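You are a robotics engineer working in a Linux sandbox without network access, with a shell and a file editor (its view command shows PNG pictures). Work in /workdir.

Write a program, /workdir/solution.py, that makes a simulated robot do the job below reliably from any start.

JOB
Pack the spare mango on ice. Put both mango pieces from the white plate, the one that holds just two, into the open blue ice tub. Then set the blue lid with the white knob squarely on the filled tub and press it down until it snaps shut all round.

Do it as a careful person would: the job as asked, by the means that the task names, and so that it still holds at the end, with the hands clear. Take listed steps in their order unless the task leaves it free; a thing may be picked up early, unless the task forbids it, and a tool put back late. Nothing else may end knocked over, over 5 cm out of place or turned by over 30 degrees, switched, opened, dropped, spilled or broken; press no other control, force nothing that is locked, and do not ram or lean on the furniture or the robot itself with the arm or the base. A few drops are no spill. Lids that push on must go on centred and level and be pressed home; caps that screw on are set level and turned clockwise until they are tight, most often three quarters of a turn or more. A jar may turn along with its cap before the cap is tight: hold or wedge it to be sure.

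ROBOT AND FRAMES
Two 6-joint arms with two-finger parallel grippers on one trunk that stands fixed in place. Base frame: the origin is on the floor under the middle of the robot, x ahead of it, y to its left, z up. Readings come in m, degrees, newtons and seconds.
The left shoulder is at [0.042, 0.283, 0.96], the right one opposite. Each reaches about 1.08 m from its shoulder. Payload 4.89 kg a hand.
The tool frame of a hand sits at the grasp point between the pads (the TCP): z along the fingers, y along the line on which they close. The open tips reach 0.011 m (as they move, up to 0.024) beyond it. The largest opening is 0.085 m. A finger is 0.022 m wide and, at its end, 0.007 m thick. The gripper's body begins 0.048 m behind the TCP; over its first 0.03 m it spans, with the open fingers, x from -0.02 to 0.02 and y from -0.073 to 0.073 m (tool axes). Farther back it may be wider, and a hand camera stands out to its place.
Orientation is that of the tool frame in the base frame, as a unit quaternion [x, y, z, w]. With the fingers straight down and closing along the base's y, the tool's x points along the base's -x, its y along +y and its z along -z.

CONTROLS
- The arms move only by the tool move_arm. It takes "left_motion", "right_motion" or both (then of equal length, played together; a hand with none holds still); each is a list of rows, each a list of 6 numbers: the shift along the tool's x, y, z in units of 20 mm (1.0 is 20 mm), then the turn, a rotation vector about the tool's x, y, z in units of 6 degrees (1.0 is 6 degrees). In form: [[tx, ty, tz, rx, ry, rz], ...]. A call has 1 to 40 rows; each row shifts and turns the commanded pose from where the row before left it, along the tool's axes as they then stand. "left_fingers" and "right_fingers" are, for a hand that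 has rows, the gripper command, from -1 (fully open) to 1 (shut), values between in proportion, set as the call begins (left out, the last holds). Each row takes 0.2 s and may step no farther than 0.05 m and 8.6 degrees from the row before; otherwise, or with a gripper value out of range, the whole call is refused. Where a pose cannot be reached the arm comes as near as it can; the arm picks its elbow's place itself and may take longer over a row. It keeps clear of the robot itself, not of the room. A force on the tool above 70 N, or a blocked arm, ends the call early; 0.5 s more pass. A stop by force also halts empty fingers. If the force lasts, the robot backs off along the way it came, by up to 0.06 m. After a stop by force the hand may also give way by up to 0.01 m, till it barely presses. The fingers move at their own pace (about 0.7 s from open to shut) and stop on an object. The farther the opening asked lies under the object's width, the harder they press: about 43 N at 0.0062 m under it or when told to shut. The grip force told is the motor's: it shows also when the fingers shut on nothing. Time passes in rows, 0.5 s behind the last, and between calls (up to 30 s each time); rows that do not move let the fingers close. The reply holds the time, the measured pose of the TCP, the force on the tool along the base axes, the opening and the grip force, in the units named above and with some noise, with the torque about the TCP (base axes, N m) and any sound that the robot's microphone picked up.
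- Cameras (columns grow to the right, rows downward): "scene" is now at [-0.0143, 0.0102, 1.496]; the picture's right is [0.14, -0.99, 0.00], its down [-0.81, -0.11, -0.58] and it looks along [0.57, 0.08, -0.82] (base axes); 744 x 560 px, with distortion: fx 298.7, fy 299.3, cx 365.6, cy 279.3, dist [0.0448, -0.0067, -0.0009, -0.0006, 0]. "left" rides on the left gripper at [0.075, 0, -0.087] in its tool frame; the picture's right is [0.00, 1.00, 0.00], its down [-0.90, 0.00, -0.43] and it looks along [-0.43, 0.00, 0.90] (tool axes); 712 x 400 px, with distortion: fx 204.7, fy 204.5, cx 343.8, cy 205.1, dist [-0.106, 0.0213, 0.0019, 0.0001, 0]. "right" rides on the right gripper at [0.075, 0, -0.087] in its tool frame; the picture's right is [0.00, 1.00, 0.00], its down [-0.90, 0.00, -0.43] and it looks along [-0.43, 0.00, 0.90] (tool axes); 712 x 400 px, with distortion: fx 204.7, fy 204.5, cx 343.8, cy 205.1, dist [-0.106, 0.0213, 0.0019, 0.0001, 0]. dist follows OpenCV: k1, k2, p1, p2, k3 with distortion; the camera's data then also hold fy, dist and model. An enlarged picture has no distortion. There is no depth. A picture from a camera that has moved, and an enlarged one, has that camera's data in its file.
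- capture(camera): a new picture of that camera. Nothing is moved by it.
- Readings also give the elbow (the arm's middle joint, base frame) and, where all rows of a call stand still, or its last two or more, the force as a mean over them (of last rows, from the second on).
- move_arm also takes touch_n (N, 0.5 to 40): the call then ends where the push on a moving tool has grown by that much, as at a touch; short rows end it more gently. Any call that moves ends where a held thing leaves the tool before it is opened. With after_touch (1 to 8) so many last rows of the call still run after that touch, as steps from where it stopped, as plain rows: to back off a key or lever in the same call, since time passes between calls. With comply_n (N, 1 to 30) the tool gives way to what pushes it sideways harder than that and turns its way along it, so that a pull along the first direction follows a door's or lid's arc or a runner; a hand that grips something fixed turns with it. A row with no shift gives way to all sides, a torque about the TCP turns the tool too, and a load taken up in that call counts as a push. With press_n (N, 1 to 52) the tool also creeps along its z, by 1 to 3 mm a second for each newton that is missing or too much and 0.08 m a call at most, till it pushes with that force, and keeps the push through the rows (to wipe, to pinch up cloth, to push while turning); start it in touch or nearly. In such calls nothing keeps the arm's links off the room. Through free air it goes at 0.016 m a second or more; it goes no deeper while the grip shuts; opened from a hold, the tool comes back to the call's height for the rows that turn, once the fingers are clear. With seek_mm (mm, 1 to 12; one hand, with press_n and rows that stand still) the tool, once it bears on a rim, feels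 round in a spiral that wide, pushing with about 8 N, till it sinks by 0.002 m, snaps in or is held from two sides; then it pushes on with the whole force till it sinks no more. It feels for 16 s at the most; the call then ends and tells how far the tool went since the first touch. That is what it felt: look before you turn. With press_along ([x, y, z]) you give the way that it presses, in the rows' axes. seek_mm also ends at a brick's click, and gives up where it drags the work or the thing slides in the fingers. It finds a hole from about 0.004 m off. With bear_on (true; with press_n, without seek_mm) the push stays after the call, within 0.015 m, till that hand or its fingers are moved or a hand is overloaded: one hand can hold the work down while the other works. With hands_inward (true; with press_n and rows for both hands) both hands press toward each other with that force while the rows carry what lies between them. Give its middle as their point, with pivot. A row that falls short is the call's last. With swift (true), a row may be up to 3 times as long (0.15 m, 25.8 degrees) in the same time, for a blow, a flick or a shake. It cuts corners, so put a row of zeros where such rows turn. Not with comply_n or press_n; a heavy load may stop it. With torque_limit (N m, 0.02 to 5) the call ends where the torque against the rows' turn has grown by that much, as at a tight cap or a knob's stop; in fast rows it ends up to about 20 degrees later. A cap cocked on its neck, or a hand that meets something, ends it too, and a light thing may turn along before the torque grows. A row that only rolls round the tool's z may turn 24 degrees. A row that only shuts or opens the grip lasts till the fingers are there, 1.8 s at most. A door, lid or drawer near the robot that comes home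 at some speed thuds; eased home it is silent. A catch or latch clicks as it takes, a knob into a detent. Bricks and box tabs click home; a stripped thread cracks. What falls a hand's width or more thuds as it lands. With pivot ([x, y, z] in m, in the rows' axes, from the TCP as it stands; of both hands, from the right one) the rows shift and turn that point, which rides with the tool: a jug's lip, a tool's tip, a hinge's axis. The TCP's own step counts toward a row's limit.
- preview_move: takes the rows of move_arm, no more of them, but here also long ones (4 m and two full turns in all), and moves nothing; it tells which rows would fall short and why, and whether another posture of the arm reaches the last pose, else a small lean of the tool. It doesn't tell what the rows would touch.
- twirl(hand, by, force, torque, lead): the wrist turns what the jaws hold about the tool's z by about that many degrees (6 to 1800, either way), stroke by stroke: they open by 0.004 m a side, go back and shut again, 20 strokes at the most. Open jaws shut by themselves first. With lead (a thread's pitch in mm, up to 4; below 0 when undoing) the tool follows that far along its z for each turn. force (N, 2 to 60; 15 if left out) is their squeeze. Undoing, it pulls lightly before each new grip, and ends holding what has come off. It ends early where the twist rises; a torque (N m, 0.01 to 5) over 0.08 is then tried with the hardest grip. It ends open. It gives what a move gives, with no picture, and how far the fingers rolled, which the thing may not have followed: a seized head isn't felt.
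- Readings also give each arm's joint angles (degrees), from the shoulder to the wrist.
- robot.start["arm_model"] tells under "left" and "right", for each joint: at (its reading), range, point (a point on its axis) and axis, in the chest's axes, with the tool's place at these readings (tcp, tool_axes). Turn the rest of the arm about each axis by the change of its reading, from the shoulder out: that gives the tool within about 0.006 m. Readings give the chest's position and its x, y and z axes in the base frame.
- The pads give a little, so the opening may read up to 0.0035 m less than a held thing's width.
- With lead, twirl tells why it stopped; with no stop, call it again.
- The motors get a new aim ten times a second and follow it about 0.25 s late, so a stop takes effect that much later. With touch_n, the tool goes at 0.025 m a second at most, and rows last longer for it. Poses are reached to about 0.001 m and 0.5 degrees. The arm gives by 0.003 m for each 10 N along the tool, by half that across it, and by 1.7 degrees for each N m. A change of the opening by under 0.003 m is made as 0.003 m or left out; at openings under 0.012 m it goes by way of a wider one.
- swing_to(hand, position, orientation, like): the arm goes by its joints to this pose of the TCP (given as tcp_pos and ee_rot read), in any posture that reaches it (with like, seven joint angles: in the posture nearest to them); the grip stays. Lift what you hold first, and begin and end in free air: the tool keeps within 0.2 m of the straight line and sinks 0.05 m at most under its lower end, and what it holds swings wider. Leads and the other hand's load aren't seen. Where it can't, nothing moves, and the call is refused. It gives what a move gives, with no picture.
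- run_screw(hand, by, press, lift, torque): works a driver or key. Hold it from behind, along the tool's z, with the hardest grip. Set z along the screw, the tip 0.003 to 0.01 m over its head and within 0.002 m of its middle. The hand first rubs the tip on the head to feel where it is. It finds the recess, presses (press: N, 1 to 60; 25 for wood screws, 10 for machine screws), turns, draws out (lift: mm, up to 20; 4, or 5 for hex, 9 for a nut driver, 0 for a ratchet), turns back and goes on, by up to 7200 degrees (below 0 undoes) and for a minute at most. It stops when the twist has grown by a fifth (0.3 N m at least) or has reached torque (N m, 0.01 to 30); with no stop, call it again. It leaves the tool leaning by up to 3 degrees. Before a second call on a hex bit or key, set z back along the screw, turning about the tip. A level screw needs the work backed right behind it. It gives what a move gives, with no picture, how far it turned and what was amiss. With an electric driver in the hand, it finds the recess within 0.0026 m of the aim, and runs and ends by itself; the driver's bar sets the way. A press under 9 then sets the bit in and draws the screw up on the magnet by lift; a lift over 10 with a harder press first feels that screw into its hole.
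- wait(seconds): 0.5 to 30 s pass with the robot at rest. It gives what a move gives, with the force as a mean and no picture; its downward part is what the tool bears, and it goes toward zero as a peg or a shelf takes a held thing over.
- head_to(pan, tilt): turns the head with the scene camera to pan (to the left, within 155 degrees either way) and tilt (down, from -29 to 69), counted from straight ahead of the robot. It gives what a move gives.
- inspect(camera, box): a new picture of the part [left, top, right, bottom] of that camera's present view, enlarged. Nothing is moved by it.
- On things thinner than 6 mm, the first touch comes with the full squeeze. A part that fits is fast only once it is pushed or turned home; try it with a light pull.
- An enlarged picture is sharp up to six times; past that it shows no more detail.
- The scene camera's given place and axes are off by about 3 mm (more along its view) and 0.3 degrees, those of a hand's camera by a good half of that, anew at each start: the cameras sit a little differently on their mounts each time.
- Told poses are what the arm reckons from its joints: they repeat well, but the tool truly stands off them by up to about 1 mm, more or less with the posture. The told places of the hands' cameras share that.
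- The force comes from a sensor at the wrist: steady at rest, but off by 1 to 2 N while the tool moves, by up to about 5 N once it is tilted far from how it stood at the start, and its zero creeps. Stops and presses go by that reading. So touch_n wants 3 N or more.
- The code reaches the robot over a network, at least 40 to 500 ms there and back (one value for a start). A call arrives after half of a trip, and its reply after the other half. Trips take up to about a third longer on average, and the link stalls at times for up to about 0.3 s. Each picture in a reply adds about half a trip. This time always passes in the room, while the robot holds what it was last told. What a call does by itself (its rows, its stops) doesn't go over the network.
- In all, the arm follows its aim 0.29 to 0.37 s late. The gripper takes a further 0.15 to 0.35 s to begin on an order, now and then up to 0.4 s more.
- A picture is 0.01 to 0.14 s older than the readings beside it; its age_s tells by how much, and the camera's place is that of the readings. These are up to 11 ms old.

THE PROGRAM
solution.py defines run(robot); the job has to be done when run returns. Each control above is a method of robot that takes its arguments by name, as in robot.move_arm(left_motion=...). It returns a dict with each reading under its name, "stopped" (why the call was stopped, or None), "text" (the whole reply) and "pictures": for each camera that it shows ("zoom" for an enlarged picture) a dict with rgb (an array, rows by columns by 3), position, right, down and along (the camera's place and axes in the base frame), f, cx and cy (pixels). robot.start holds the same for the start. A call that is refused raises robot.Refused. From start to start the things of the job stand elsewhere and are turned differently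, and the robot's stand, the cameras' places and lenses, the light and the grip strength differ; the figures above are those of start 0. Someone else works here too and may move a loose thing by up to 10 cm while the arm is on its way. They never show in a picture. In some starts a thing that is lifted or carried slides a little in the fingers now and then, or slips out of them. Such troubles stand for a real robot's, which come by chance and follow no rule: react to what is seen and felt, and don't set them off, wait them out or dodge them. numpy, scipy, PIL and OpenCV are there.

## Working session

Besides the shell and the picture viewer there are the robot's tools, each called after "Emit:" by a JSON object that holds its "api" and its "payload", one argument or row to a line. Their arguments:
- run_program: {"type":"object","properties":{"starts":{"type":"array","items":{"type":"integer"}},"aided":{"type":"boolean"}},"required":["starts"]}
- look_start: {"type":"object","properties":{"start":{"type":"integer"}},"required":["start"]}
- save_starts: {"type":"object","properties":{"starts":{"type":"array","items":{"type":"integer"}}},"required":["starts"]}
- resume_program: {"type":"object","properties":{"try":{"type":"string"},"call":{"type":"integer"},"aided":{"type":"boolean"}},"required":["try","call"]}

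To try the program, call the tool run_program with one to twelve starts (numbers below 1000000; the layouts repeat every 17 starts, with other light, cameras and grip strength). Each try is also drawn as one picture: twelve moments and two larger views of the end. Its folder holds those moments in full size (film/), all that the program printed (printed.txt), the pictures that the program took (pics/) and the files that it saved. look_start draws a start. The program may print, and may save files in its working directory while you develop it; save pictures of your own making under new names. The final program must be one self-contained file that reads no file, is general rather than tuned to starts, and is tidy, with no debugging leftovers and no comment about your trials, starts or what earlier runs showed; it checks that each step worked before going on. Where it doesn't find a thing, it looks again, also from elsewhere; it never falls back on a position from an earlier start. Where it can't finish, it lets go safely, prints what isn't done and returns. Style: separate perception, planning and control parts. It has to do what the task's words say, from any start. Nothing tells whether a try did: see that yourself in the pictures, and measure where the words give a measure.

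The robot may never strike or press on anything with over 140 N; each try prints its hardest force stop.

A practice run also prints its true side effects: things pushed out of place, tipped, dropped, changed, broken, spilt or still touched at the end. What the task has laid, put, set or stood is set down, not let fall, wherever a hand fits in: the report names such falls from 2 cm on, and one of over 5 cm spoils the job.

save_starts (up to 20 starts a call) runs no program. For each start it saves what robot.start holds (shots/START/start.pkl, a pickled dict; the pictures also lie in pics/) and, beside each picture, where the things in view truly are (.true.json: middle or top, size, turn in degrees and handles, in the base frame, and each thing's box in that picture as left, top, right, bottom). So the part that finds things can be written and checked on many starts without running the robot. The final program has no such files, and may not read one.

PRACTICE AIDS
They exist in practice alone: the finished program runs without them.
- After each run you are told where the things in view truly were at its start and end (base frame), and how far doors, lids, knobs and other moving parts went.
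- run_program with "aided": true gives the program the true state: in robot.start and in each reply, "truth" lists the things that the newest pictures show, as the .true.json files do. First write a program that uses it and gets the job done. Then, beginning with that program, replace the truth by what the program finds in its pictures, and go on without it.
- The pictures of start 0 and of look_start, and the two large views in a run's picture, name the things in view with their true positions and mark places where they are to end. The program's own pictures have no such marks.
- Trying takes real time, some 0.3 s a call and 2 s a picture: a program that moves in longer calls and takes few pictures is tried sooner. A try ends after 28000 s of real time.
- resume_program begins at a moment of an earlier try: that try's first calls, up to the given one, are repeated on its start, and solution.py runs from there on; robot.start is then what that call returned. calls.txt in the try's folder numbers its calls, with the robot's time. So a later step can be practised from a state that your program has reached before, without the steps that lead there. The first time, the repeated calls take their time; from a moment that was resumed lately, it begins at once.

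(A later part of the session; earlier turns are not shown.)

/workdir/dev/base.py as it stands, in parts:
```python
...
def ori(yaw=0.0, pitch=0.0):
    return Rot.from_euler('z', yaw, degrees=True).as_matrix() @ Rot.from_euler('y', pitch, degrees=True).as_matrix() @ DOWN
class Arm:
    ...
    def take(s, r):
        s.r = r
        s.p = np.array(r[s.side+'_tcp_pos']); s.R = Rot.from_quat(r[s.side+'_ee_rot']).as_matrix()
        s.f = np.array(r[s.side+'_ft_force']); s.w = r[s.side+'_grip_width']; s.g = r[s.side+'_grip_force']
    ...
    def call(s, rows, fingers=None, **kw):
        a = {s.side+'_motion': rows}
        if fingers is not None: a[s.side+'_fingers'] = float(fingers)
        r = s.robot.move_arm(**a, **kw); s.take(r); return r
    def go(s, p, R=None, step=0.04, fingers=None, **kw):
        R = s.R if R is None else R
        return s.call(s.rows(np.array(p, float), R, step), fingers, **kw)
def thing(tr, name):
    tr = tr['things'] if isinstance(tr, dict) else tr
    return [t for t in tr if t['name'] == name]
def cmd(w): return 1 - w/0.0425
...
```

```bash
cd /workdir; cat > dev/proxy.py <<'E'


# ---- development wrapper: logs readings and true changes (never part of the final program)
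class _Proxy:
    NAMES = ('mango piece', 'ice tub lid', 'ice tub', 'side plate')
    def __init__(s, robot):
        s._r = robot; s.start = robot.start; s.Refused = robot.Refused; s.n = 0; s.known = []; s.log = []; s.pics = []
        s.note('start', {}, robot.start)
    def note(s, name, kw, r):
        import pickle
        line = '#%d %s' % (s.n, name)
        if name in ('move_arm', 'wait'):
            for side in ('left', 'right'):
                if side + '_motion' in kw:
                    line += ' %s t%.1f p%s F%s w%.1f g%.1f' % (side[0], r['clock'], r[side+'_tcp_pos'], r[side+'_ft_force'], r[side+'_grip_width']*1000, r[side+'_grip_force'])
        if r.get('stopped'): line += ' STOP ' + r['stopped'][:100]
        if r.get('heard'): line += ' HEARD ' + str(r['heard'])
        tr = [t for t in r.get('truth', []) if 'size' in t and t['centre'][2] < 1.08]
        for t in tr:
            if t['name'] not in s.NAMES: continue
            if not any(k['name'] == t['name'] and np.linalg.norm(np.subtract(k['centre'], t['centre'])) < 0.0015 and abs(k['tilt']-t['tilt']) < 2 and abs(k['yaw']-t['yaw']) < 3 for k in s.known):
                line += ' [%s %s y%d t%d]' % (t['name'].split()[-1], t['centre'], t['yaw'], t['tilt'])
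        names = {t['name'] for t in tr}
        s.known = tr + [k for k in s.known if k['name'] not in names or k['name'] == 'mango piece'][:12]
        print(line)
        for c, p in r.get('pictures', {}).items():
            d = {k: v for k, v in p.items() if k != 'rgb'}
            d['jpg'] = cv2.imencode('.png', p['rgb'])[1]; d['truth'] = tr; d['call'] = s.n; d['camera'] = kw.get('camera', c); d['kind'] = c
            d['tag'] = globals().get('_TAG', '')
            with open('pic_%03d_%s.pkl' % (s.n, c), 'wb') as f: pickle.dump(d, f)
    def __getattr__(s, name):
        def f(**kw):
            r = getattr(s._r, name)(**kw); s.n += 1; s.note(name, kw, r); return r
        return f
_run = run
def run(robot):
    _run(_Proxy(robot))
E
cat dev/base.py > solution.py; cat >> solution.py <<'E'
def box(robot, cam, pic, P, rad):
    pass
def run(robot):
    global _TAG
    def truth(name, cam='scene'):
        r = robot.capture(camera=cam)
        return [t for t in thing(r['truth'], name) if t['centre'][2] < 1.0]
    sc = robot.start['pictures']['scene']
    def zoom_scene(P):
        d = np.array(P) - sc['position']; z = d @ sc['along']
        u = sc['cx'] + sc['f']*(d@sc['right'])/z; v = sc['cy'] + sc['f']*(d@sc['down'])/z
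        return robot.inspect(camera='scene', box=[int(u-62), int(v-47), int(u+62), int(v+47)])
    tr = robot.start['truth']
    tub = np.array(thing(tr,'ice tub')[0]['centre']); lid = np.array(thing(tr,'ice tub lid')[0]['centre'])
    ms = sorted([t for t in thing(tr,'mango piece') if t['centre'][2]<0.9 and t['centre'][1]<0.35], key=lambda t:t['centre'][1])
    _TAG='scene_tub'; zoom_scene(tub); _TAG='scene_lid'; zoom_scene(lid)
    L, R = Arm(robot,'left'), Arm(robot,'right')
    R.go([0.45,-0.36,1.18],ori())
    for k,m in enumerate(ms):
        c = np.array(m['centre']); dy = 0 if k==0 else 9
        for attempt in range(4):
            _TAG='find'
            cands=[t for t in truth('mango piece') if np.hypot(*(np.array(t['centre'])-tub)[:2])>0.06]
            if not cands: cands=[t for t in truth('mango piece','left') if np.hypot(*(np.array(t['centre'])-tub)[:2])>0.06]
            if not cands: break
            m=min(cands,key=lambda t:np.linalg.norm(np.array(t['centre'])-c)); c=np.array(m['centre'])
            if c[0]>0.8 or c[1]>0.4: break
            yaw=(m['yaw']+dy+180)%180-180
            O=ori(yaw)
            look=c[:2]-0.06*O[:2,0]
            L.go([*look,max(L.p[2],0.98)],O,fingers=cmd(0.05)); L.go([*look,0.98],O)
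            _TAG='top_mango'; robot.inspect(camera='left',box=[254,60,434,200])
            L.go([c[0],c[1],0.93],O)
            _TAG='near_mango'; now=truth('mango piece','left')
            if min(np.linalg.norm(np.array(t['centre'])-c) for t in now)>0.004: print('MOVED'); L.go([c[0],c[1],0.98],O); continue
            L.go([c[0],c[1],c[2]+0.0165],O,step=0.01,touch_n=4)
            now=truth('mango piece','left')
            if min(np.linalg.norm(np.array(t['centre'])-c) for t in now)>0.004: print('MOVED LATE'); L.go([c[0],c[1],0.98],O); continue
            w=0.0305
            while w>0.022:
                L.call(Z,cmd(w))
                if L.g>=0.8: break
                L.call(Z,cmd(w+0.0035)); w-=0.0005
            print('grip at',w)
            L.go([c[0],c[1],0.965],O,step=0.015)
            if L.r['stopped'] or L.g<0.3: print('LOST?')
            _TAG='lifted'; now=truth('mango piece','left')
            if max(t['centre'][2] for t in now)<0.92: print('SLIP at lift'); continue
            O=ori(); t=tub[:2]+[0.024 if k==0 else -0.024,0]
            L.go([*t,0.965],O,step=0.02)
            _TAG='over_tub'; r=robot.capture(camera='left')
            if max([t['centre'][2] for t in thing(r['truth'],'mango piece')]+[0])<0.92: print('SLIP on way'); continue
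            _TAG='find'; tub=np.array(truth('ice tub')[0]['centre']); t=tub[:2]+[0.024 if k==0 else -0.024,0]
            L.go([*t,0.965],O); L.go([*t,0.92],O,step=0.01); L.go([*t,0.9065],O,step=0.002,touch_n=3)
            L.call(Z,cmd(w+0.008)); L.go([*t,0.98],O,step=0.02)
            L.go([tub[0]+0.06,tub[1],1.04],O)
            _TAG='top_tub'; robot.inspect(camera='left',box=[224,30,464,210])
            break
    L.go([0.45,0.33,1.18],ori())
    O=ori()
    for attempt in range(4):
        _TAG='find'; lid=np.array(truth('ice tub lid')[0]['centre'])
        R.go([lid[0]+0.06,lid[1],1.04],O,fingers=cmd(0.06))
        _TAG='top_lid'; robot.inspect(camera='right',box=[224,30,464,210])
        R.go([lid[0],lid[1],0.94],O)
        _TAG='near_lid'
        if np.linalg.norm(np.array(truth('ice tub lid','right')[0]['centre'])-lid)>0.004: print('MOVED'); R.go([lid[0],lid[1],1.04],O); continue
        R.go([lid[0],lid[1],lid[2]+0.024],O,step=0.01,touch_n=5)
        R.call(Z,1); R.go([lid[0],lid[1],0.99],O,step=0.02)
        if R.w<0.02: print('SLIP lid'); continue
        _TAG='held_lid'; robot.inspect(camera='right',box=[204,90,484,310])
        R.go([tub[0],tub[1],0.99],O,step=0.02)
        if R.w<0.02: print('SLIP lid'); continue
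        _TAG='hover'; r=zoom_scene(tub+[0,0,0.02]); tub=np.array(truth('ice tub')[0]['centre']); lid=np.array(truth('ice tub lid')[0]['centre'])
        t=R.p[:2]+tub[:2]-lid[:2]
        R.go([*t,0.99],O,step=0.02); R.go([*t,0.955],O,step=0.003,touch_n=4)
        R.call(Z,cmd(0.06)); R.go([*t,1.04],O); R.go([t[0]+0.06,t[1],1.04],O,fingers=1)
        _TAG='top_set'; robot.inspect(camera='right',box=[224,30,464,210])
        _TAG='scene_set'; zoom_scene(tub+[0,0,0.02])
        lid=np.array(truth('ice tub lid')[0]['centre'])
        R.go([*lid[:2],1.04],O); R.go([*lid[:2],1.0],O); R.go([*lid[:2],0.975],O,step=0.002,touch_n=4)
        for n in (20,30,40,52):
            R.call(Z*3,press_n=n)
            if 'heard' in R.r: break
        R.go([*lid[:2],1.04],O); R.go([0.45,-0.36,1.18],O,fingers=-1)
        _TAG='scene_end'; zoom_scene(tub+[0,0,0.02])
        break
E
cat dev/proxy.py >> solution.py; cp solution.py dev/aided1.py
```

```text
(no output)
```

Emit:
{"api": "run_program", "payload": {
  "starts": [1,2,3,4,5,6],
  "aided": true
}}

```text
start 1: the program ran to its end; ended at 123 s after 95 calls; force stops 0; side effects: none; picture: runs/010_start1/film.png
truly, at the start (base frame, m): mango piece middle [0.658, 0.101, 0.867], turned -91.0 degrees; ice tub middle [0.613, -0.058, 0.888], turned -2.0 degrees; mango piece middle [0.66, 0.16, 0.867], turned -90.0 degrees; ice tub lid middle [0.66, -0.3, 0.871], turned -90.0 degrees; drinking glass middle [0.84, -0.32, 0.912], turned -50.0 degrees; side plate middle [0.66, 0.13, 0.86], turned -90.0 degrees; drinking glass middle [0.825, -0.2, 0.912], turned -70.0 degrees; drinking glass middle [0.85, -0.45, 0.912], turned -30.0 degrees
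truly, at the end (base frame, m): ice tub middle [0.613, -0.058, 0.888], turned -2.0 degrees; mango piece middle [0.592, -0.058, 0.891], turned -9.0 degrees; ice tub lid middle [0.613, -0.058, 0.943], turned -90.0 degrees; side plate middle [0.66, 0.13, 0.86], turned -90.0 degrees; ice cube middle [0.582, -0.08, 0.87], turned -146.0 degrees; ice cube middle [0.624, -0.094, 0.87], turned -74.0 degrees
truly, parts that move: blender speed dial turns from 0 (shut) to 120 (open) degrees: 0 at the start, 0 to 0 on the way, 0 at the end; pulse button slides from 0 (shut) to 3 (open) mm: -0 at the start, -0 to -0 on the way, -0 at the end; left counter cupboard door turns from 0 (shut) to 108 (open) degrees: 0 at the start, 0 to 0 on the way, 0 at the end; right counter cupboard door turns from 0 (shut) to 108 (open) degrees: 0 at the start, 0 to 0 on the way, 0 at the end
058, 0.9659] F[0.2, 1.0, -0.2] w28.0 g0.8 [piece [0.591, -0.058, 0.949] y-9 t3]
#60 move_arm l t78.1 p[0.5893, -0.0582, 0.9196] F[0.1, 0.3, 0.3] w28.0 g1.0 [piece [0.592, -0.058, 0.902] y-9 t3]
#61 move_arm l t80.3 p[0.5892, -0.0582, 0.9071] F[0.6, 0.2, 1.8] w27.5 g1.3 [piece [0.592, -0.058, 0.891] y-9 t3]
#62 move_arm l t81.6 p[0.5892, -0.0582, 0.9062] F[1.2, 0.5, 0.0] w35.5 g0.0
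#63 move_arm l t83.2 p[0.5888, -0.0581, 0.98] F[0.8, 0.4, -0.8] w35.5 g0.0
#64 move_arm l t84.5 p[0.673, -0.0581, 1.0404] F[-0.2, 0.6, -0.3] w35.5 g0.1
#65 inspect
#66 move_arm l t88.0 p[0.4486, 0.329, 1.1793] F[0.3, -0.4, -0.4] w35.5 g0.0
#67 capture
#68 move_arm r t90.6 p[0.7199, -0.2993, 1.0393] F[-0.3, 0.0, -0.5] w60.5 g0.1
#69 inspect
#70 move_arm r t92.2 p[0.6601, -0.3002, 0.9391] F[0.0, 0.1, 0.6] w60.5 g0.2
#71 capture
#72 move_arm r t95.0 p[0.6599, -0.3002, 0.8945] F[-0.1, -0.3, -0.1] w60.0 g0.1
#73 move_arm r t96.6 p[0.6599, -0.3001, 0.8947] F[-0.1, -0.7, 0.0] w29.1 g24.3
#74 move_arm r t98.4 p[0.66, -0.3003, 0.9905] F[-0.2, 0.1, -1.0] w29.1 g23.9 [lid [0.66, -0.3, 0.967] y-90 t0]
#75 inspect
#76 move_arm r t102.1 p[0.6126, -0.0581, 0.9905] F[0.0, -0.2, -0.3] w29.1 g24.1 [lid [0.613, -0.058, 0.967] y-89 t1]
#77 inspect
#78 capture
#79 capture
#80 move_arm r t104.0 p[0.6121, -0.0583, 0.9908] F[0.3, 0.2, -0.9] w29.1 g23.6
#81 move_arm r t106.5 p[0.6125, -0.0583, 0.9684] F[-0.2, 0.0, 0.9] w29.1 g23.5 STOP stopped in row 9 (right hand): the force on the tool changed by as much as was asked; the commanded  [lid [0.612, -0.058, 0.945] y-90 t0]
#82 move_arm r t107.9 p[0.6125, -0.0583, 0.9684] F[-0.4, -0.3, -0.3] w59.5 g0.0
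#83 move_arm r t109.0 p[0.6119, -0.0586, 1.0399] F[0.3, 0.0, -1.6] w59.5 g0.1
#84 move_arm r t110.8 p[0.6729, -0.0577, 1.04] F[0.3, 0.0, -0.1] w0.0 g17.8
#85 inspect
#86 inspect
#87 capture
#88 move_arm r t112.7 p[0.6124, -0.0574, 1.0393] F[0.5, 0.1, -1.7] w0.0 g18.4
#89 move_arm r t113.7 p[0.6115, -0.0585, 1.0005] F[-0.8, -0.7, -0.5] w0.0 g18.1
#90 move_arm r t115.9 p[0.6121, -0.0583, 0.9901] F[-0.1, 0.0, 0.5] w0.0 g17.9 STOP stopped in row 8 (right hand): the force on the tool changed by as much as was asked; the commanded 
#91 move_arm r t117.3 p[0.6123, -0.058, 0.9896] F[-1.7, -0.5, 20.6] w0.0 g14.2
#92 move_arm r t118.6 p[0.6121, -0.058, 0.9886] F[-0.6, -1.4, 28.4] w0.0 g14.6 HEARD snap
#93 move_arm r t119.8 p[0.6121, -0.0582, 1.0262] F[-0.5, -0.2, -0.7] w0.0 g17.7
#94 move_arm r t122.5 p[0.4483, -0.3587, 1.181] F[0.6, -0.5, -1.7] w85.1 g0.0
#95 inspect

start 2: the program ran to its end; ended at 147 s after 93 calls; force stops 0; side effects: none; picture: runs/010_start2/film.png
truly, at the start (base frame, m): mango piece middle [0.608, 0.102, 0.867], turned -91.0 degrees; ice tub middle [0.631, -0.13, 0.888], turned 174.0 degrees; mango piece middle [0.61, 0.16, 0.867], turned -90.0 degrees; ice tub lid middle [0.61, -0.3, 0.871], turned -90.0 degrees; drinking glass middle [0.79, -0.32, 0.912], turned -50.0 degrees
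truly, at the end (base frame, m): ice tub middle [0.631, -0.13, 0.888], turned 174.0 degrees; mango piece middle [0.608, -0.13, 0.892], turned -9.0 degrees; ice tub lid middle [0.631, -0.13, 0.943], turned -90.0 degrees; ice cube middle [0.616, -0.165, 0.87], turned -114.0 degrees; side plate middle [0.61, 0.13, 0.86], turned -90.0 degrees; ice cube middle [0.593, -0.126, 0.87], turned 174.0 degrees; ice cube middle [0.623, -0.13, 0.87], turned 177.0 degrees; ice cube middle [0.623, -0.093, 0.87], turned 102.0 degrees; drinking glass middle [0.79, -0.32, 0.912], turned -50.0 degrees
truly, parts that move: blender speed dial turns from 0 (shut) to 120 (open) degrees: 0 at the start, 0 to 0 on the way, 0 at the end; pulse button slides from 0 (shut) to 3 (open) mm: -0 at the start, -0 to -0 on the way, -0 at the end; left counter cupboard door turns from 0 (shut) to 108 (open) degrees: 0 at the start, 0 to 0 on the way, 0 at the end; right counter cupboard door turns from 0 (shut) to 108 (open) degrees: 0 at the start, 0 to 0 on the way, 0 at the end
re
#57 move_arm l t90.3 p[0.607, -0.1302, 0.9656] F[0.2, 0.3, 0.0] w28.1 g1.1
#58 move_arm l t92.3 p[0.6063, -0.1301, 0.9198] F[-0.1, -0.1, -0.1] w28.1 g1.2 [piece [0.607, -0.131, 0.902] y-9 t2]
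#59 move_arm l t94.8 p[0.6077, -0.1296, 0.9066] F[0.0, 0.3, 0.7] w28.1 g0.7 [piece [0.608, -0.13, 0.892] y-9 t2]
#60 move_arm l t96.3 p[0.6076, -0.1297, 0.9064] F[0.0, 0.1, 0.2] w36.0 g0.1
#61 move_arm l t98.1 p[0.6071, -0.1298, 0.9808] F[-0.2, 0.2, 0.0] w36.0 g0.2
#62 move_arm l t99.8 p[0.6906, -0.1304, 1.0396] F[-0.3, 0.1, 0.1] w36.0 g0.0
#63 inspect
#64 move_arm l t104.2 p[0.4489, 0.3293, 1.1813] F[0.3, -0.2, 0.0] w36.0 g0.1
#65 capture
#66 move_arm r t107.5 p[0.6697, -0.2996, 1.0396] F[-0.4, -0.9, 0.4] w60.0 g0.2
#67 inspect
#68 move_arm r t109.7 p[0.6097, -0.3002, 0.94] F[-0.5, 0.4, 1.2] w60.0 g0.1
#69 capture
#70 move_arm r t113.2 p[0.6105, -0.3001, 0.8954] F[0.2, -0.3, 0.5] w60.0 g0.0
#71 move_arm r t115.5 p[0.6105, -0.3001, 0.8957] F[0.4, -0.3, 0.3] w29.2 g29.3
#72 move_arm r t117.5 p[0.61, -0.3002, 0.9889] F[-0.5, -0.1, -0.7] w29.2 g28.7 [lid [0.609, -0.301, 0.964] y-90 t1]
#73 inspect
#74 move_arm r t121.0 p[0.6312, -0.1297, 0.9905] F[-0.1, -0.6, -0.8] w29.2 g29.3 [lid [0.631, -0.13, 0.966] y-90 t0]
#75 inspect
#76 capture
#77 capture
#78 move_arm r t124.1 p[0.6311, -0.13, 0.9906] F[0.2, 0.0, -0.5] w29.2 g28.3
#79 move_arm r t126.9 p[0.6314, -0.1298, 0.9692] F[-0.4, 0.4, 0.5] w29.2 g29.0 STOP stopped in row 9 (right hand): the force on the tool changed by as much as was asked; the commanded  [lid [0.631, -0.13, 0.945] y-90 t0]
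#80 move_arm r t128.7 p[0.6314, -0.1298, 0.9692] F[-0.1, 0.2, -0.1] w60.9 g0.0
#81 move_arm r t130.1 p[0.6302, -0.13, 1.0396] F[0.5, -0.1, -0.2] w60.9 g0.1
#82 move_arm r t132.1 p[0.6917, -0.1294, 1.0402] F[-0.1, 0.4, -0.4] w0.0 g22.2
#83 inspect
#84 inspect
#85 capture
#86 move_arm r t135.4 p[0.6306, -0.1294, 1.0396] F[0.1, 0.1, 0.2] w0.0 g22.0
#87 move_arm r t136.7 p[0.631, -0.1307, 1.0002] F[-1.0, 0.2, 0.5] w0.0 g22.3
#88 move_arm r t139.1 p[0.6312, -0.1298, 0.9904] F[0.1, 0.2, 1.8] w0.0 g22.5 STOP stopped in row 8 (right hand): the force on the tool changed by as much as was asked; the commanded 
#89 move_arm r t140.7 p[0.6317, -0.1296, 0.99] F[-1.9, -0.6, 19.5] w0.0 g19.0
#90 move_arm r t142.4 p[0.6313, -0.1295, 0.9889] F[-4.2, -0.4, 28.0] w0.0 g19.1 HEARD snap
#91 move_arm r t143.9 p[0.6313, -0.1302, 1.0271] F[0.0, -0.2, 0.2] w0.0 g22.4
#92 move_arm r t146.7 p[0.4506, -0.3598, 1.1802] F[-0.2, 0.1, -0.1] w85.2 g0.0
#93 inspect

start 3: the program ran to its end; ended at 147 s after 95 calls; force stops 0; side effects: none; picture: runs/010_start3/film.png
truly, at the start (base frame, m): mango piece middle [0.608, 0.151, 0.867], turned -91.0 degrees; ice tub middle [0.613, -0.067, 0.888], turned 159.0 degrees; mango piece middle [0.61, 0.21, 0.867], turned -90.0 degrees; ice tub lid middle [0.61, -0.25, 0.871], turned -90.0 degrees; side plate middle [0.61, 0.18, 0.86], turned -90.0 degrees; ice cube middle [0.634, -0.099, 0.87], turned -57.0 degrees; drinking glass middle [0.79, -0.27, 0.912], turned -50.0 degrees; drinking glass middle [0.775, -0.15, 0.912], turned -70.0 degrees
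truly, at the end (base frame, m): ice tub middle [0.614, -0.066, 0.888], turned 159.0 degrees; mango piece middle [0.591, -0.068, 0.891], turned -9.0 degrees; side plate middle [0.61, 0.18, 0.86], turned -90.0 degrees; ice tub lid middle [0.614, -0.066, 0.943], turned -90.0 degrees; ice cube middle [0.59, -0.096, 0.87], turned -129.0 degrees
truly, parts that move: blender speed dial turns from 0 (shut) to 120 (open) degrees: 0 at the start, 0 to 0 on the way, 0 at the end; pulse button slides from 0 (shut) to 3 (open) mm: -0 at the start, -0 to -0 on the way, -0 at the end; left counter cupboard door turns from 0 (shut) to 108 (open) degrees: 0 at the start, 0 to 0 on the way, 0 at the end; right counter cupboard door turns from 0 (shut) to 108 (open) degrees: 0 at the start, 0 to 0 on the way, 0 at the end
2] w28.0 g1.2
#60 move_arm l t93.4 p[0.5897, -0.0664, 0.9201] F[-0.7, 0.0, 0.0] w28.0 g1.2 [piece [0.592, -0.066, 0.903] y-10 t3]
#61 move_arm l t95.8 p[0.5888, -0.0675, 0.9074] F[-1.0, 0.1, 1.4] w27.6 g1.5 [piece [0.591, -0.067, 0.892] y-10 t5]
#62 move_arm l t97.5 p[0.5888, -0.0675, 0.9072] F[-0.9, 0.1, 0.4] w35.6 g0.1
#63 move_arm l t99.2 p[0.5894, -0.0666, 0.9795] F[-0.9, 0.0, 0.0] w35.6 g0.1
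#64 move_arm l t101.2 p[0.6724, -0.0675, 1.0403] F[-0.5, 1.2, -0.2] w35.6 g0.1
#65 inspect
#66 move_arm l t105.1 p[0.4486, 0.3291, 1.1792] F[-1.5, -0.8, -0.5] w35.6 g0.0
#67 capture
#68 move_arm r t108.2 p[0.6703, -0.2511, 1.0393] F[-0.5, -0.5, -0.4] w60.4 g0.1
#69 inspect
#70 move_arm r t110.4 p[0.6102, -0.2498, 0.9404] F[-0.4, -0.3, 0.6] w60.0 g0.1
#71 capture
#72 move_arm r t113.7 p[0.6092, -0.2502, 0.894] F[-0.3, 0.1, -0.1] w60.0 g0.0
#73 move_arm r t116.1 p[0.6093, -0.2501, 0.8942] F[-0.2, -0.4, 0.4] w29.2 g21.2
#74 move_arm r t118.1 p[0.6098, -0.2501, 0.9904] F[-0.1, -0.4, -0.5] w29.2 g21.0 [lid [0.61, -0.25, 0.967] y-90 t0]
#75 inspect
#76 move_arm r t121.6 p[0.6132, -0.067, 0.9892] F[-0.6, -0.7, -1.0] w29.2 g20.8 [lid [0.614, -0.067, 0.966] y-90 t0]
#77 inspect
#78 capture
#79 capture
#80 move_arm r t124.3 p[0.6123, -0.0662, 0.9902] F[-0.4, -0.2, -0.8] w29.2 g20.5 [lid [0.613, -0.066, 0.967] y-90 t0]
#81 move_arm r t127.2 p[0.6128, -0.066, 0.9679] F[-0.5, -0.3, 0.8] w29.2 g20.6 STOP stopped in row 10 (right hand): the force on the tool changed by as much as was asked; the commanded [lid [0.614, -0.066, 0.945] y-90 t0]
#82 move_arm r t129.0 p[0.6127, -0.0661, 0.968] F[-0.6, -0.5, 0.4] w60.0 g0.1
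#83 move_arm r t130.4 p[0.6121, -0.0661, 1.0399] F[-0.2, -0.2, -0.7] w60.0 g0.1
#84 move_arm r t132.4 p[0.6721, -0.0661, 1.0394] F[-0.7, -0.1, -0.3] w0.0 g17.1
#85 inspect
#86 inspect
#87 capture
#88 move_arm r t135.4 p[0.6138, -0.0659, 1.0399] F[0.1, -0.4, 0.3] w0.0 g16.9
#89 move_arm r t136.6 p[0.6139, -0.0658, 1.0005] F[-0.2, -0.3, 0.7] w0.0 g16.7
#90 move_arm r t139.1 p[0.6139, -0.0657, 0.9895] F[-0.1, -0.2, 1.0] w0.0 g16.8 STOP stopped in row 8 (right hand): the force on the tool changed by as much as was asked; the commanded 
#91 move_arm r t140.7 p[0.6141, -0.0655, 0.9891] F[-2.3, -1.1, 18.8] w0.0 g10.6
#92 move_arm r t142.3 p[0.6135, -0.0657, 0.9882] F[-5.0, -2.8, 27.2] w0.0 g11.2 HEARD snap
#93 move_arm r t143.7 p[0.6146, -0.0656, 1.0264] F[0.0, -0.3, -0.6] w0.0 g17.0
#94 move_arm r t146.7 p[0.4487, -0.3605, 1.1781] F[0.3, 0.1, -0.1] w85.2 g0.1
#95 inspect

start 4: the program ran to its end; ended at 137 s after 92 calls; force stops 0; side effects: none; picture: runs/010_start4/film.png
truly, at the start (base frame, m): mango piece middle [0.608, 0.151, 0.867], turned -91.0 degrees; ice tub middle [0.633, -0.024, 0.888], turned -104.0 degrees; mango piece middle [0.61, 0.21, 0.867], turned -90.0 degrees; ice tub lid middle [0.61, -0.25, 0.871], turned -90.0 degrees; side plate middle [0.61, 0.18, 0.86], turned -90.0 degrees; drinking glass middle [0.775, -0.15, 0.912], turned -70.0 degrees; drinking glass middle [0.79, -0.27, 0.912], turned -50.0 degrees; drinking glass middle [0.785, -0.03, 0.912], turned -90.0 degrees
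truly, at the end (base frame, m): ice tub middle [0.633, -0.024, 0.888], turned -104.0 degrees; mango piece middle [0.61, -0.024, 0.891], turned -9.0 degrees; side plate middle [0.61, 0.18, 0.86], turned -90.0 degrees
truly, parts that move: blender speed dial turns from 0 (shut) to 120 (open) degrees: 0 at the start, 0 to 0 on the way, 0 at the end; pulse button slides from 0 (shut) to 3 (open) mm: -0 at the start, -0 to -0 on the way, -0 at the end; left counter cupboard door turns from 0 (shut) to 108 (open) degrees: 0 at the start, 0 to 0 on the way, 0 at the end; right counter cupboard door turns from 0 (shut) to 108 (open) degrees: 0 at the start, 0 to 0 on the way, 0 at the end
apture
#57 move_arm l t84.5 p[0.6091, -0.0243, 0.965] F[0.2, 0.7, 0.1] w28.0 g1.1
#58 move_arm l t86.5 p[0.6091, -0.0241, 0.9204] F[-0.8, 0.0, 0.5] w28.0 g1.3 [piece [0.611, -0.024, 0.904] y-9 t2]
#59 move_arm l t88.8 p[0.6087, -0.0239, 0.9067] F[-0.6, -0.1, 1.3] w28.0 g0.8 [piece [0.61, -0.024, 0.892] y-9 t5]
#60 move_arm l t90.4 p[0.6087, -0.024, 0.9066] F[-0.2, -0.1, 0.4] w36.0 g0.1
#61 move_arm l t92.1 p[0.609, -0.024, 0.9798] F[-0.3, -0.3, 0.4] w36.0 g0.1
#62 move_arm l t93.7 p[0.6928, -0.0237, 1.0402] F[0.0, 0.3, 0.6] w36.0 g0.1
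#63 inspect
#64 move_arm l t97.5 p[0.4502, 0.3296, 1.1816] F[-0.6, -0.2, 0.1] w36.0 g0.0
#65 capture
#66 move_arm r t100.4 p[0.6687, -0.2501, 1.0394] F[-0.2, -0.1, 0.0] w60.4 g0.0
#67 inspect
#68 move_arm r t102.3 p[0.6112, -0.2508, 0.9404] F[-0.4, 0.1, -0.3] w60.0 g0.1
#69 capture
#70 move_arm r t105.7 p[0.6096, -0.2497, 0.8942] F[-0.4, 0.7, 0.0] w60.0 g0.1
#71 move_arm r t107.7 p[0.6095, -0.2496, 0.8942] F[-0.3, 0.6, 0.0] w29.2 g37.6
#72 move_arm r t109.6 p[0.6098, -0.2502, 0.9898] F[-0.3, 0.3, -1.1] w29.2 g38.3 [lid [0.61, -0.25, 0.967] y-90 t0]
#73 inspect
#74 move_arm r t113.3 p[0.6336, -0.0244, 0.9894] F[-0.7, 0.2, -0.9] w29.2 g37.9 [lid [0.634, -0.025, 0.966] y-90 t0]
#75 inspect
#76 capture
#77 capture
#78 move_arm r t115.9 p[0.6324, -0.0235, 0.9903] F[-0.1, 0.2, -0.9] w29.2 g38.1 [lid [0.633, -0.024, 0.967] y-90 t0]
#79 move_arm r t118.6 p[0.6325, -0.0236, 0.9678] F[0.2, 0.0, 0.7] w29.2 g37.6 STOP stopped in row 10 (right hand): the force on the tool changed by as much as was asked; the commanded [lid [0.633, -0.024, 0.945] y-90 t0]
#80 move_arm r t120.5 p[0.6324, -0.0236, 0.9678] F[0.0, -0.2, -0.2] w60.4 g0.0
#81 move_arm r t121.9 p[0.633, -0.0237, 1.0399] F[0.1, 0.3, -0.2] w60.4 g0.0
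#82 move_arm r t123.9 p[0.6923, -0.0233, 1.0398] F[-0.4, 0.2, 0.0] w0.0 g30.7
#83 inspect
#84 inspect
#85 capture
#86 move_arm r t126.4 p[0.6337, -0.0238, 1.0397] F[0.1, 0.0, 0.2] w0.0 g30.3
#87 move_arm r t127.6 p[0.633, -0.0238, 1.0006] F[-0.1, 0.3, -0.3] w0.0 g30.6
#88 move_arm r t130.2 p[0.633, -0.0233, 0.9894] F[0.2, 0.2, 0.9] w0.0 g27.6 STOP stopped in row 9 (right hand): the force on the tool changed by as much as was asked; the commanded 
#89 move_arm r t131.7 p[0.633, -0.0237, 0.9879] F[0.0, -1.7, 18.0] w0.0 g28.2 HEARD snap [lid [0.633, -0.024, 0.943] y-90 t0]
#90 move_arm r t133.1 p[0.6326, -0.0235, 1.0316] F[0.1, 0.2, -0.7] w0.0 g30.5
#91 move_arm r t136.2 p[0.4482, -0.3593, 1.1801] F[0.0, 0.5, -0.1] w85.2 g0.1
#92 inspect

start 5: the program ran to its end; ended at 144 s after 94 calls; force stops 0; side effects: none; picture: runs/010_start5/film.png
truly, at the start (base frame, m): mango piece middle [0.558, 0.102, 0.867], turned -91.0 degrees; ice tub middle [0.512, -0.117, 0.888], turned 118.0 degrees; mango piece middle [0.56, 0.16, 0.867], turned -90.0 degrees; ice tub lid middle [0.56, -0.3, 0.871], turned -90.0 degrees; drinking glass middle [0.74, -0.32, 0.912], turned -50.0 degrees; drinking glass middle [0.725, -0.2, 0.912], turned -70.0 degrees; drinking glass middle [0.75, -0.45, 0.912], turned -30.0 degrees; side plate middle [0.56, 0.13, 0.86], turned -90.0 degrees; drinking glass middle [0.735, -0.08, 0.912], turned -90.0 degrees
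truly, at the end (base frame, m): ice tub middle [0.512, -0.117, 0.888], turned 118.0 degrees; mango piece middle [0.487, -0.118, 0.892], turned -8.0 degrees; ice tub lid middle [0.512, -0.117, 0.943], turned -90.0 degrees; ice cube middle [0.507, -0.155, 0.87], turned -98.0 degrees; ice cube middle [0.475, -0.124, 0.87], turned -170.0 degrees; side plate middle [0.56, 0.13, 0.86], turned -90.0 degrees; drinking glass middle [0.74, -0.32, 0.912], turned -50.0 degrees; mango piece middle [0.845, 0.233, 1.126], turned -67.0 degrees; mango piece middle [0.857, 0.26, 1.17], turned -100.0 degrees; ice cube middle [0.494, -0.083, 0.87], turned 118.0 degrees; drinking glass middle [0.75, -0.45, 0.912], turned -30.0 degrees; spoon middle [0.715, 0.29, 0.859], turned -84.0 degrees; drinking glass middle [0.725, -0.2, 0.912], turned -70.0 degrees; blender speed dial middle [0.795, 0.25, 0.936], turned to 0.0 degrees (shut 0.0, open 120.0); mango piece middle [0.868, 0.241, 1.109], turned 113.0 degrees; mango piece middle [0.886, 0.245, 1.164], turned 124.0 degrees
truly, parts that move: blender speed dial turns from 0 (shut) to 120 (open) degrees: 0 at the start, 0 to 0 on the way, 0 at the end; pulse button slides from 0 (shut) to 3 (open) mm: -0 at the start, -0 to -0 on the way, -0 at the end
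 F[0.1, -0.5, -0.5] w28.1 g1.0 [piece [0.487, -0.117, 0.949] y-9 t2]
#60 move_arm l t93.8 p[0.4878, -0.1165, 0.9199] F[-0.2, -0.5, -0.2] w28.1 g0.8 [piece [0.487, -0.117, 0.903] y-9 t2]
#61 move_arm l t96.2 p[0.4879, -0.1179, 0.9072] F[-0.2, -0.1, 1.0] w28.1 g0.2 [piece [0.488, -0.118, 0.892] y-8 t2]
#62 move_arm l t97.8 p[0.488, -0.1174, 0.9068] F[0.1, -0.2, 0.0] w35.9 g0.1
#63 move_arm l t99.6 p[0.4875, -0.1176, 0.9798] F[-0.1, -0.7, -0.4] w35.9 g0.0
#64 move_arm l t101.2 p[0.5719, -0.1165, 1.0397] F[0.2, -0.1, 0.1] w35.9 g0.1
#65 inspect
#66 move_arm l t105.3 p[0.4489, 0.3306, 1.1786] F[0.7, -0.2, 0.0] w35.9 g0.0
#67 capture
#68 move_arm r t108.0 p[0.62, -0.3006, 1.0398] F[-1.0, 0.1, 0.1] w60.5 g0.0
#69 inspect
#70 move_arm r t110.0 p[0.56, -0.3001, 0.9398] F[0.3, 0.7, 0.8] w60.5 g0.0
#71 capture
#72 move_arm r t113.2 p[0.5606, -0.3001, 0.8957] F[-0.7, 0.3, -0.1] w60.5 g0.1
#73 move_arm r t115.7 p[0.5606, -0.2999, 0.8958] F[-1.2, 0.6, 0.4] w29.2 g43.0
#74 move_arm r t117.7 p[0.5602, -0.3001, 0.9892] F[-0.7, 0.7, -1.1] w29.2 g43.5 [lid [0.559, -0.3, 0.965] y-90 t0]
#75 inspect
#76 move_arm r t121.2 p[0.5118, -0.1174, 0.9905] F[-0.2, -0.3, -0.7] w29.2 g43.4 [lid [0.511, -0.117, 0.966] y-90 t0]
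#77 inspect
#78 capture
#79 capture
#80 move_arm r t123.8 p[0.513, -0.1165, 0.9902] F[0.1, 0.3, -0.7] w29.2 g43.6 [lid [0.512, -0.117, 0.965] y-90 t0]
#81 move_arm r t126.5 p[0.5129, -0.1167, 0.9694] F[-0.4, -0.3, 0.8] w29.2 g44.0 STOP stopped in row 10 (right hand): the force on the tool changed by as much as was asked; the commanded [lid [0.512, -0.117, 0.945] y-90 t0]
#82 move_arm r t128.3 p[0.5128, -0.1167, 0.9694] F[-0.5, 0.0, -0.3] w60.5 g0.1
#83 move_arm r t129.7 p[0.5127, -0.1166, 1.0399] F[-0.9, 0.4, 0.0] w60.5 g0.0
#84 move_arm r t131.8 p[0.5727, -0.1161, 1.0403] F[-0.3, -0.3, -0.2] w0.0 g35.2
#85 inspect
#86 inspect
#87 capture
#88 move_arm r t134.7 p[0.5119, -0.1173, 1.0399] F[-0.1, 0.3, 0.0] w0.0 g35.5
#89 move_arm r t135.8 p[0.5122, -0.1169, 1.0004] F[-0.5, 0.3, 0.1] w0.0 g35.5
#90 move_arm r t138.2 p[0.5121, -0.1171, 0.9895] F[-0.4, 0.5, 1.0] w0.0 g35.0 STOP stopped in row 8 (right hand): the force on the tool changed by as much as was asked; the commanded 
#91 move_arm r t139.8 p[0.5122, -0.1171, 0.9881] F[-4.5, -2.0, 19.2] w0.0 g33.6 HEARD snap [lid [0.512, -0.117, 0.943] y-90 t0]
#92 move_arm r t141.2 p[0.5117, -0.1165, 1.0317] F[-0.6, 0.6, -0.7] w0.0 g35.5
#93 move_arm r t143.8 p[0.4505, -0.3585, 1.1815] F[-0.7, -0.2, -0.1] w85.3 g0.1
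#94 inspect

start 6: the program ran to its end; ended at 157 s after 102 calls; force stops 0; side effects: none; picture: runs/010_start6/film.png
truly, at the start (base frame, m): mango piece middle [0.608, 0.201, 0.867], turned -91.0 degrees; ice tub middle [0.6, 0.033, 0.888], turned 94.0 degrees; mango piece middle [0.61, 0.26, 0.867], turned -90.0 degrees; side plate middle [0.61, 0.23, 0.86], turned -90.0 degrees; ice tub lid middle [0.61, -0.2, 0.871], turned -90.0 degrees; mango piece middle [0.895, 0.332, 1.126], turned -67.0 degrees; mango piece middle [0.907, 0.36, 1.17], turned -100.0 degrees; blender speed dial middle [0.845, 0.35, 0.936], turned to 0.0 degrees (shut 0.0, open 120.0); spoon middle [0.765, 0.39, 0.859], turned -84.0 degrees; mango piece middle [0.918, 0.341, 1.109], turned 113.0 degrees; tea strainer middle [0.785, 0.175, 0.874], turned 78.0 degrees; pulse button middle [0.853, 0.369, 0.902], slid to -0.0 (shut 0.0, open 0.003); blender jar middle [0.927, 0.37, 1.116], turned 123.0 degrees; drinking glass middle [0.775, -0.1, 0.912], turned -70.0 degrees; mango piece middle [0.947, 0.331, 1.14], turned -165.0 degrees; drinking glass middle [0.79, -0.22, 0.912], turned -50.0 degrees
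truly, at the end (base frame, m): ice tub middle [0.6, 0.033, 0.888], turned 95.0 degrees; mango piece middle [0.577, 0.033, 0.891], turned -9.0 degrees; side plate middle [0.61, 0.23, 0.86], turned -90.0 degrees; ice tub lid middle [0.6, 0.033, 0.943], turned -90.0 degrees; ice cube middle [0.597, 0.071, 0.87], turned 95.0 degrees; ice cube middle [0.563, 0.042, 0.87], turned 167.0 degrees
truly, parts that move: blender speed dial turns from 0 (shut) to 120 (open) degrees: 0 at the start, 0 to 0 on the way, 0 at the end; pulse button slides from 0 (shut) to 3 (open) mm: -0 at the start, -0 to -0 on the way, -0 at the end; right counter cupboard door turns from 0 (shut) to 108 (open) degrees: 0 at the start, 0 to 0 on the way, 0 at the end
3 p[0.5758, 0.0327, 0.9203] F[-0.1, 0.0, 0.3] w27.5 g1.9 [piece [0.576, 0.032, 0.903] y-9 t2]
#67 move_arm l t104.6 p[0.5754, 0.0331, 0.9069] F[-0.3, 0.4, 2.3] w27.5 g2.0 [piece [0.576, 0.033, 0.891] y-9 t4]
#68 move_arm l t106.1 p[0.5754, 0.0332, 0.9067] F[-0.3, 0.3, 0.5] w34.5 g0.1
#69 move_arm l t108.0 p[0.5761, 0.0335, 0.9794] F[0.0, 0.2, 0.0] w34.5 g0.0
#70 move_arm l t109.5 p[0.6602, 0.0326, 1.0409] F[-0.3, 0.2, 0.1] w34.5 g0.1
#71 inspect
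#72 move_arm l t113.0 p[0.4481, 0.3283, 1.1797] F[0.3, -0.3, 0.1] w34.5 g0.0
#73 capture
#74 move_arm r t116.0 p[0.6697, -0.2001, 1.039] F[-0.3, -0.2, 0.5] w60.3 g0.1
#75 inspect
#76 move_arm r t118.2 p[0.6099, -0.2, 0.9401] F[0.2, 0.3, -0.3] w60.3 g0.1
#77 capture
#78 move_arm r t121.4 p[0.6103, -0.2003, 0.8955] F[-0.3, 0.3, 0.2] w60.0 g0.1
#79 move_arm r t123.8 p[0.6104, -0.2003, 0.8956] F[-0.1, 0.2, 0.0] w29.3 g21.7
#80 move_arm r t125.7 p[0.61, -0.2003, 0.9902] F[-0.2, -0.1, -0.8] w29.3 g21.2 [lid [0.61, -0.2, 0.966] y-90 t0]
#81 inspect
#82 move_arm r t129.6 p[0.5986, 0.0329, 0.9894] F[-0.3, 0.1, -1.1] w29.3 g21.8 [lid [0.598, 0.033, 0.965] y-90 t0]
#83 inspect
#84 capture
#85 capture
#86 move_arm r t132.5 p[0.6009, 0.0329, 0.9898] F[-0.4, 0.3, -0.7] w29.3 g21.8 [lid [0.6, 0.033, 0.965] y-90 t0]
#87 move_arm r t135.2 p[0.6006, 0.0334, 0.9692] F[-0.4, 0.1, 0.2] w29.3 g22.1 STOP stopped in row 9 (right hand): the force on the tool changed by as much as was asked; the commanded  [lid [0.6, 0.033, 0.945] y-90 t0]
#88 move_arm r t136.7 p[0.6006, 0.0334, 0.9692] F[-0.4, 0.4, -0.2] w60.0 g0.1
#89 move_arm r t138.1 p[0.6003, 0.0323, 1.0403] F[-0.7, 0.8, -0.3] w60.0 g0.1
#90 move_arm r t140.1 p[0.6609, 0.0337, 1.04] F[-0.3, 0.0, -0.2] w0.0 g16.3
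#91 inspect
#92 inspect
#93 capture
#94 move_arm r t142.9 p[0.5998, 0.0328, 1.0394] F[-0.2, 0.3, -0.7] w0.0 g16.6
#95 move_arm r t144.0 p[0.6, 0.0327, 0.9999] F[0.0, 0.0, 0.0] w0.0 g16.3
#96 move_arm r t146.5 p[0.6005, 0.0327, 0.9896] F[-0.6, 0.3, 1.6] w0.0 g16.2 STOP stopped in row 8 (right hand): the force on the tool changed by as much as was asked; the commanded 
#97 move_arm r t148.1 p[0.6005, 0.033, 0.9893] F[-2.2, -1.2, 20.0] w0.0 g12.0
#98 move_arm r t149.6 p[0.6007, 0.0331, 0.9891] F[-3.5, -2.0, 30.0] w0.0 g12.4
#99 move_arm r t151.2 p[0.6003, 0.0331, 0.9881] F[-4.8, -3.7, 37.7] w0.0 g11.6 HEARD snap
#100 move_arm r t152.5 p[0.6002, 0.0331, 1.0205] F[-0.4, -0.1, -0.2] w0.0 g16.2
#101 move_arm r t156.0 p[0.4485, -0.3593, 1.1824] F[0.1, 0.5, 0.2] w85.3 g0.2
#102 inspect
```

```bash
cd /workdir; ls runs/010_start1 | head -8; for s in 1 2 3 4 5 6; do echo "== $s"; grep -E "MOVED|SLIP|LOST|held thing" runs/010_start$s/printed.txt; python3 - <<E
import re
L=open('runs/010_start$s/printed.txt').read().split('\n')
seq=[]
for i,l in enumerate(L):
    m=re.search(r' l t.* w([\d.]+) g([\d.]+)',l)
    if m and float(m[1])<31.0: seq.append(m[1]+'/'+m[2])
    if l.startswith('grip at'): seq.append('<%.1f>'%(float(l.split()[-1])*1000))
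print(' '.join(seq))
E
done
```

```text
calls.txt
film
film.png
pic_000_left.pkl
pic_000_right.pkl
pic_000_scene.pkl
pic_001_zoom.pkl
pic_002_zoom.pkl
== 1
30.4/0.1 30.4/0.1 29.6/0.0 29.6/0.3 29.1/0.9 <28.5> 29.1/0.9 29.1/1.0 29.1/0.8 29.1/1.1 28.8/0.0 30.7/0.0 30.1/0.2 30.1/0.1 28.8/0.0 28.8/0.1 28.5/0.2 28.0/1.3 <27.5> 28.0/1.5 28.0/1.0 28.0/0.8 28.0/1.0 27.5/1.3
== 2
30.4/0.1 30.4/0.0 29.6/0.4 29.6/0.1 29.2/0.8 <28.5> 29.2/1.1 29.2/0.3 29.2/0.3 29.2/1.1 28.7/0.6 30.8/0.2 29.6/0.1 29.6/0.1 28.7/0.0 28.7/0.0 28.1/1.2 <28.0> 28.1/1.2 28.1/0.9 28.1/1.1 28.1/1.2 28.1/0.7
== 3
30.4/0.1 30.4/0.1 29.6/0.2 29.6/0.0 29.2/1.0 <28.5> 29.2/0.3 29.2/1.2 29.2/1.0 29.2/1.2 28.8/0.5 30.8/0.0 29.6/0.0 29.6/0.1 28.8/0.1 28.8/0.0 28.0/0.7 28.0/2.2 <27.5> 28.0/1.2 28.0/1.3 28.0/1.2 28.0/1.2 27.6/1.5
== 4
LOST?
30.4/0.0 30.4/0.0 29.6/0.6 29.6/0.2 29.2/1.2 <28.5> 28.8/0.2 28.8/0.4 28.8/0.7 28.8/0.2 28.8/0.3 30.4/0.1 29.6/0.0 29.6/0.0 28.4/0.0 28.4/0.0 28.0/1.3 <28.0> 28.0/1.1 28.0/1.1 28.0/1.1 28.0/1.3 28.0/0.8
== 5
LOST?
30.5/0.1 30.5/0.2 29.7/0.2 29.7/0.5 29.2/1.3 <28.5> 29.2/1.1 29.2/1.0 29.2/1.1 29.2/1.1 28.9/0.6 30.8/0.0 29.7/0.0 29.7/0.0 28.9/0.0 28.9/0.0 28.1/0.5 28.1/1.2 <27.5> 28.1/0.0 28.1/0.9 28.1/1.0 28.1/0.8 28.1/0.2
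== 6
#57 move_arm l t87.9 p[0.6094, 0.26, 0.8837] F[0.1, 0.6, 0.6] w36.8 g0.6 STOP stopped in row 1 (left hand): the held thing left the tool; the commanded pose is now the measured o
30.4/0.1 30.4/0.0 29.6/0.3 29.6/0.1 29.3/0.5 29.3/1.7 <28.0> 29.3/1.6 29.3/1.3 29.3/1.4 29.3/1.1 28.7/1.2 30.4/0.1 29.6/0.1 29.6/0.1 28.7/0.0 28.7/0.1 28.1/0.4 28.4/0.1 30.7/0.0 27.5/1.3 <26.5> 27.5/2.0 27.5/1.9 27.5/1.7 27.5/1.9 27.5/2.0
```

```bash
cd /workdir; sed -n '/^#48 /,/^#63 /p' runs/010_start6/printed.txt | cut -c1-220; sed -n 48,63p runs/010_start6/calls.txt | tr '\n' ';'
```

```text
#48 move_arm l t71.8 p[0.6095, 0.26, 0.8835] F[-0.2, 0.4, 0.4] w32.8 g0.0
#49 move_arm l t73.7 p[0.6095, 0.26, 0.8835] F[-0.1, 0.3, 0.5] w28.7 g0.0
#50 move_arm l t75.4 p[0.6095, 0.26, 0.8835] F[-0.1, 0.4, 0.7] w32.8 g0.1
#51 move_arm l t76.8 p[0.6095, 0.26, 0.8835] F[0.1, 0.3, 0.5] w28.7 g0.1
#52 move_arm l t78.5 p[0.6095, 0.26, 0.8835] F[0.0, 0.3, 0.5] w31.6 g0.0
#53 move_arm l t80.3 p[0.6095, 0.26, 0.8836] F[-0.1, 0.3, 0.5] w28.1 g0.4
#54 move_arm l t82.1 p[0.6095, 0.26, 0.8835] F[-0.1, 0.4, 0.6] w31.9 g0.1
#55 move_arm l t83.6 p[0.6095, 0.26, 0.8835] F[0.0, 0.4, 0.6] w28.4 g0.1
#56 move_arm l t85.4 p[0.6095, 0.26, 0.8835] F[-0.1, 0.4, 0.6] w31.3 g0.1
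#57 move_arm l t87.9 p[0.6094, 0.26, 0.8837] F[0.1, 0.6, 0.6] w36.8 g0.6 STOP stopped in row 1 (left hand): the held thing left the tool; the commanded pose is now the measured o
#58 move_arm l t89.7 p[0.6095, 0.26, 0.8837] F[0.1, 0.5, 0.4] w30.7 g0.0
#59 move_arm l t92.2 p[0.6095, 0.26, 0.8838] F[0.2, 0.3, 0.7] w27.5 g1.3
grip at 0.026499999999999996
#60 move_arm l t94.3 p[0.6102, 0.2599, 0.9651] F[-0.4, 0.1, -0.1] w27.5 g2.0 [piece [0.61, 0.259, 0.948] y-90 t2]
#61 capture
#62 move_arm l t98.2 p[0.5755, 0.034, 0.9645] F[-0.2, 0.4, -0.2] w27.5 g1.9 [piece [0.576, 0.034, 0.947] y-9 t2]
#63 capture
48 71.8 s move_arm;49 73.7 s move_arm;50 75.4 s move_arm;51 76.8 s move_arm;52 78.5 s move_arm;53 80.3 s move_arm;54 82.1 s move_arm;55 83.6 s move_arm;56 85.4 s move_arm;57 87.9 s move_arm;58 89.7 s move_arm;59 92.2 s move_arm;60 94.3 s move_arm;61 94.6 s capture;62 98.2 s move_arm;63 98.5 s capture;
```

```bash
cd /workdir; cat dev/base.py > solution.py; cat >> solution.py <<'E'
def run(robot):
    out=open('log.txt','w')
    def P(*a): print(*a,file=out,flush=True)
    tr = robot.start['truth']
    lid = np.array(thing(tr,'ice tub lid')[0]['centre'])
    L, R = Arm(robot,'left'), Arm(robot,'right')
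    r=robot.capture(camera='right'); P(list(r.keys()))
    O=ori()
    R.go([lid[0],lid[1],0.96],O,fingers=cmd(0.06)); R.go([lid[0],lid[1],0.897],O,step=0.02)
    for w in (28.4,28.2,28.0,27.8,27.6,27.4,27.2,27.0,26.6):
        for rep in range(3):
            R.call(Z,cmd(0.034)); R.take(robot.wait(seconds=0.5)); t=R.r['clock']
            R.call([[0,0,0.01*(-1)**rep,0,0,0]],cmd(w/1000)); o=['%.1f:%.1f/%.1f'%(R.r['clock']-t,R.w*1000,R.g)]
            for i in range(5):
                R.call([[0,0,0.01*(-1)**i,0,0,0]]); o.append('%.1f:%.1f/%.1f'%(R.r['clock']-t,R.w*1000,R.g))
            P(w,*o)
E
```

```text
(no output)
```

Emit:
{"api": "run_program", "payload": {
  "starts": [1],
  "aided": true
}}

```text
start 1: the program ran to its end; ended at 255 s after 219 calls; force stops 0; side effects: ice tub/cap is still touched; picture: runs/011_start1/film.png
truly, at the start (base frame, m): mango piece middle [0.658, 0.101, 0.867], turned -91.0 degrees; ice tub middle [0.613, -0.058, 0.888], turned -2.0 degrees; mango piece middle [0.66, 0.16, 0.867], turned -90.0 degrees; ice tub lid middle [0.66, -0.3, 0.871], turned -90.0 degrees; drinking glass middle [0.84, -0.32, 0.912], turned -50.0 degrees; side plate middle [0.66, 0.13, 0.86], turned -90.0 degrees; drinking glass middle [0.825, -0.2, 0.912], turned -70.0 degrees; drinking glass middle [0.85, -0.45, 0.912], turned -30.0 degrees
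truly, at the end (base frame, m): mango piece middle [0.658, 0.101, 0.867], turned -91.0 degrees; ice tub middle [0.613, -0.058, 0.888], turned -2.0 degrees; mango piece middle [0.66, 0.16, 0.867], turned -90.0 degrees; ice tub lid middle [0.659, -0.299, 0.871], turned -90.0 degrees; drinking glass middle [0.84, -0.32, 0.912], turned -50.0 degrees; drinking glass middle [0.825, -0.2, 0.912], turned -70.0 degrees; drinking glass middle [0.85, -0.45, 0.912], turned -30.0 degrees; drinking glass middle [0.835, -0.08, 0.912], turned -90.0 degrees; side plate middle [0.66, 0.13, 0.86], turned -90.0 degrees; right counter cupboard door middle [0.564, -0.293, 0.485], turned to 0.0 degrees (shut 0.0, open 108.0); tea strainer middle [0.835, 0.075, 0.874], turned 78.0 degrees
truly, parts that move: right counter cupboard door turns from 0 (shut) to 108 (open) degrees: 0 at the start, 0 to 0 on the way, 0 at the end
```

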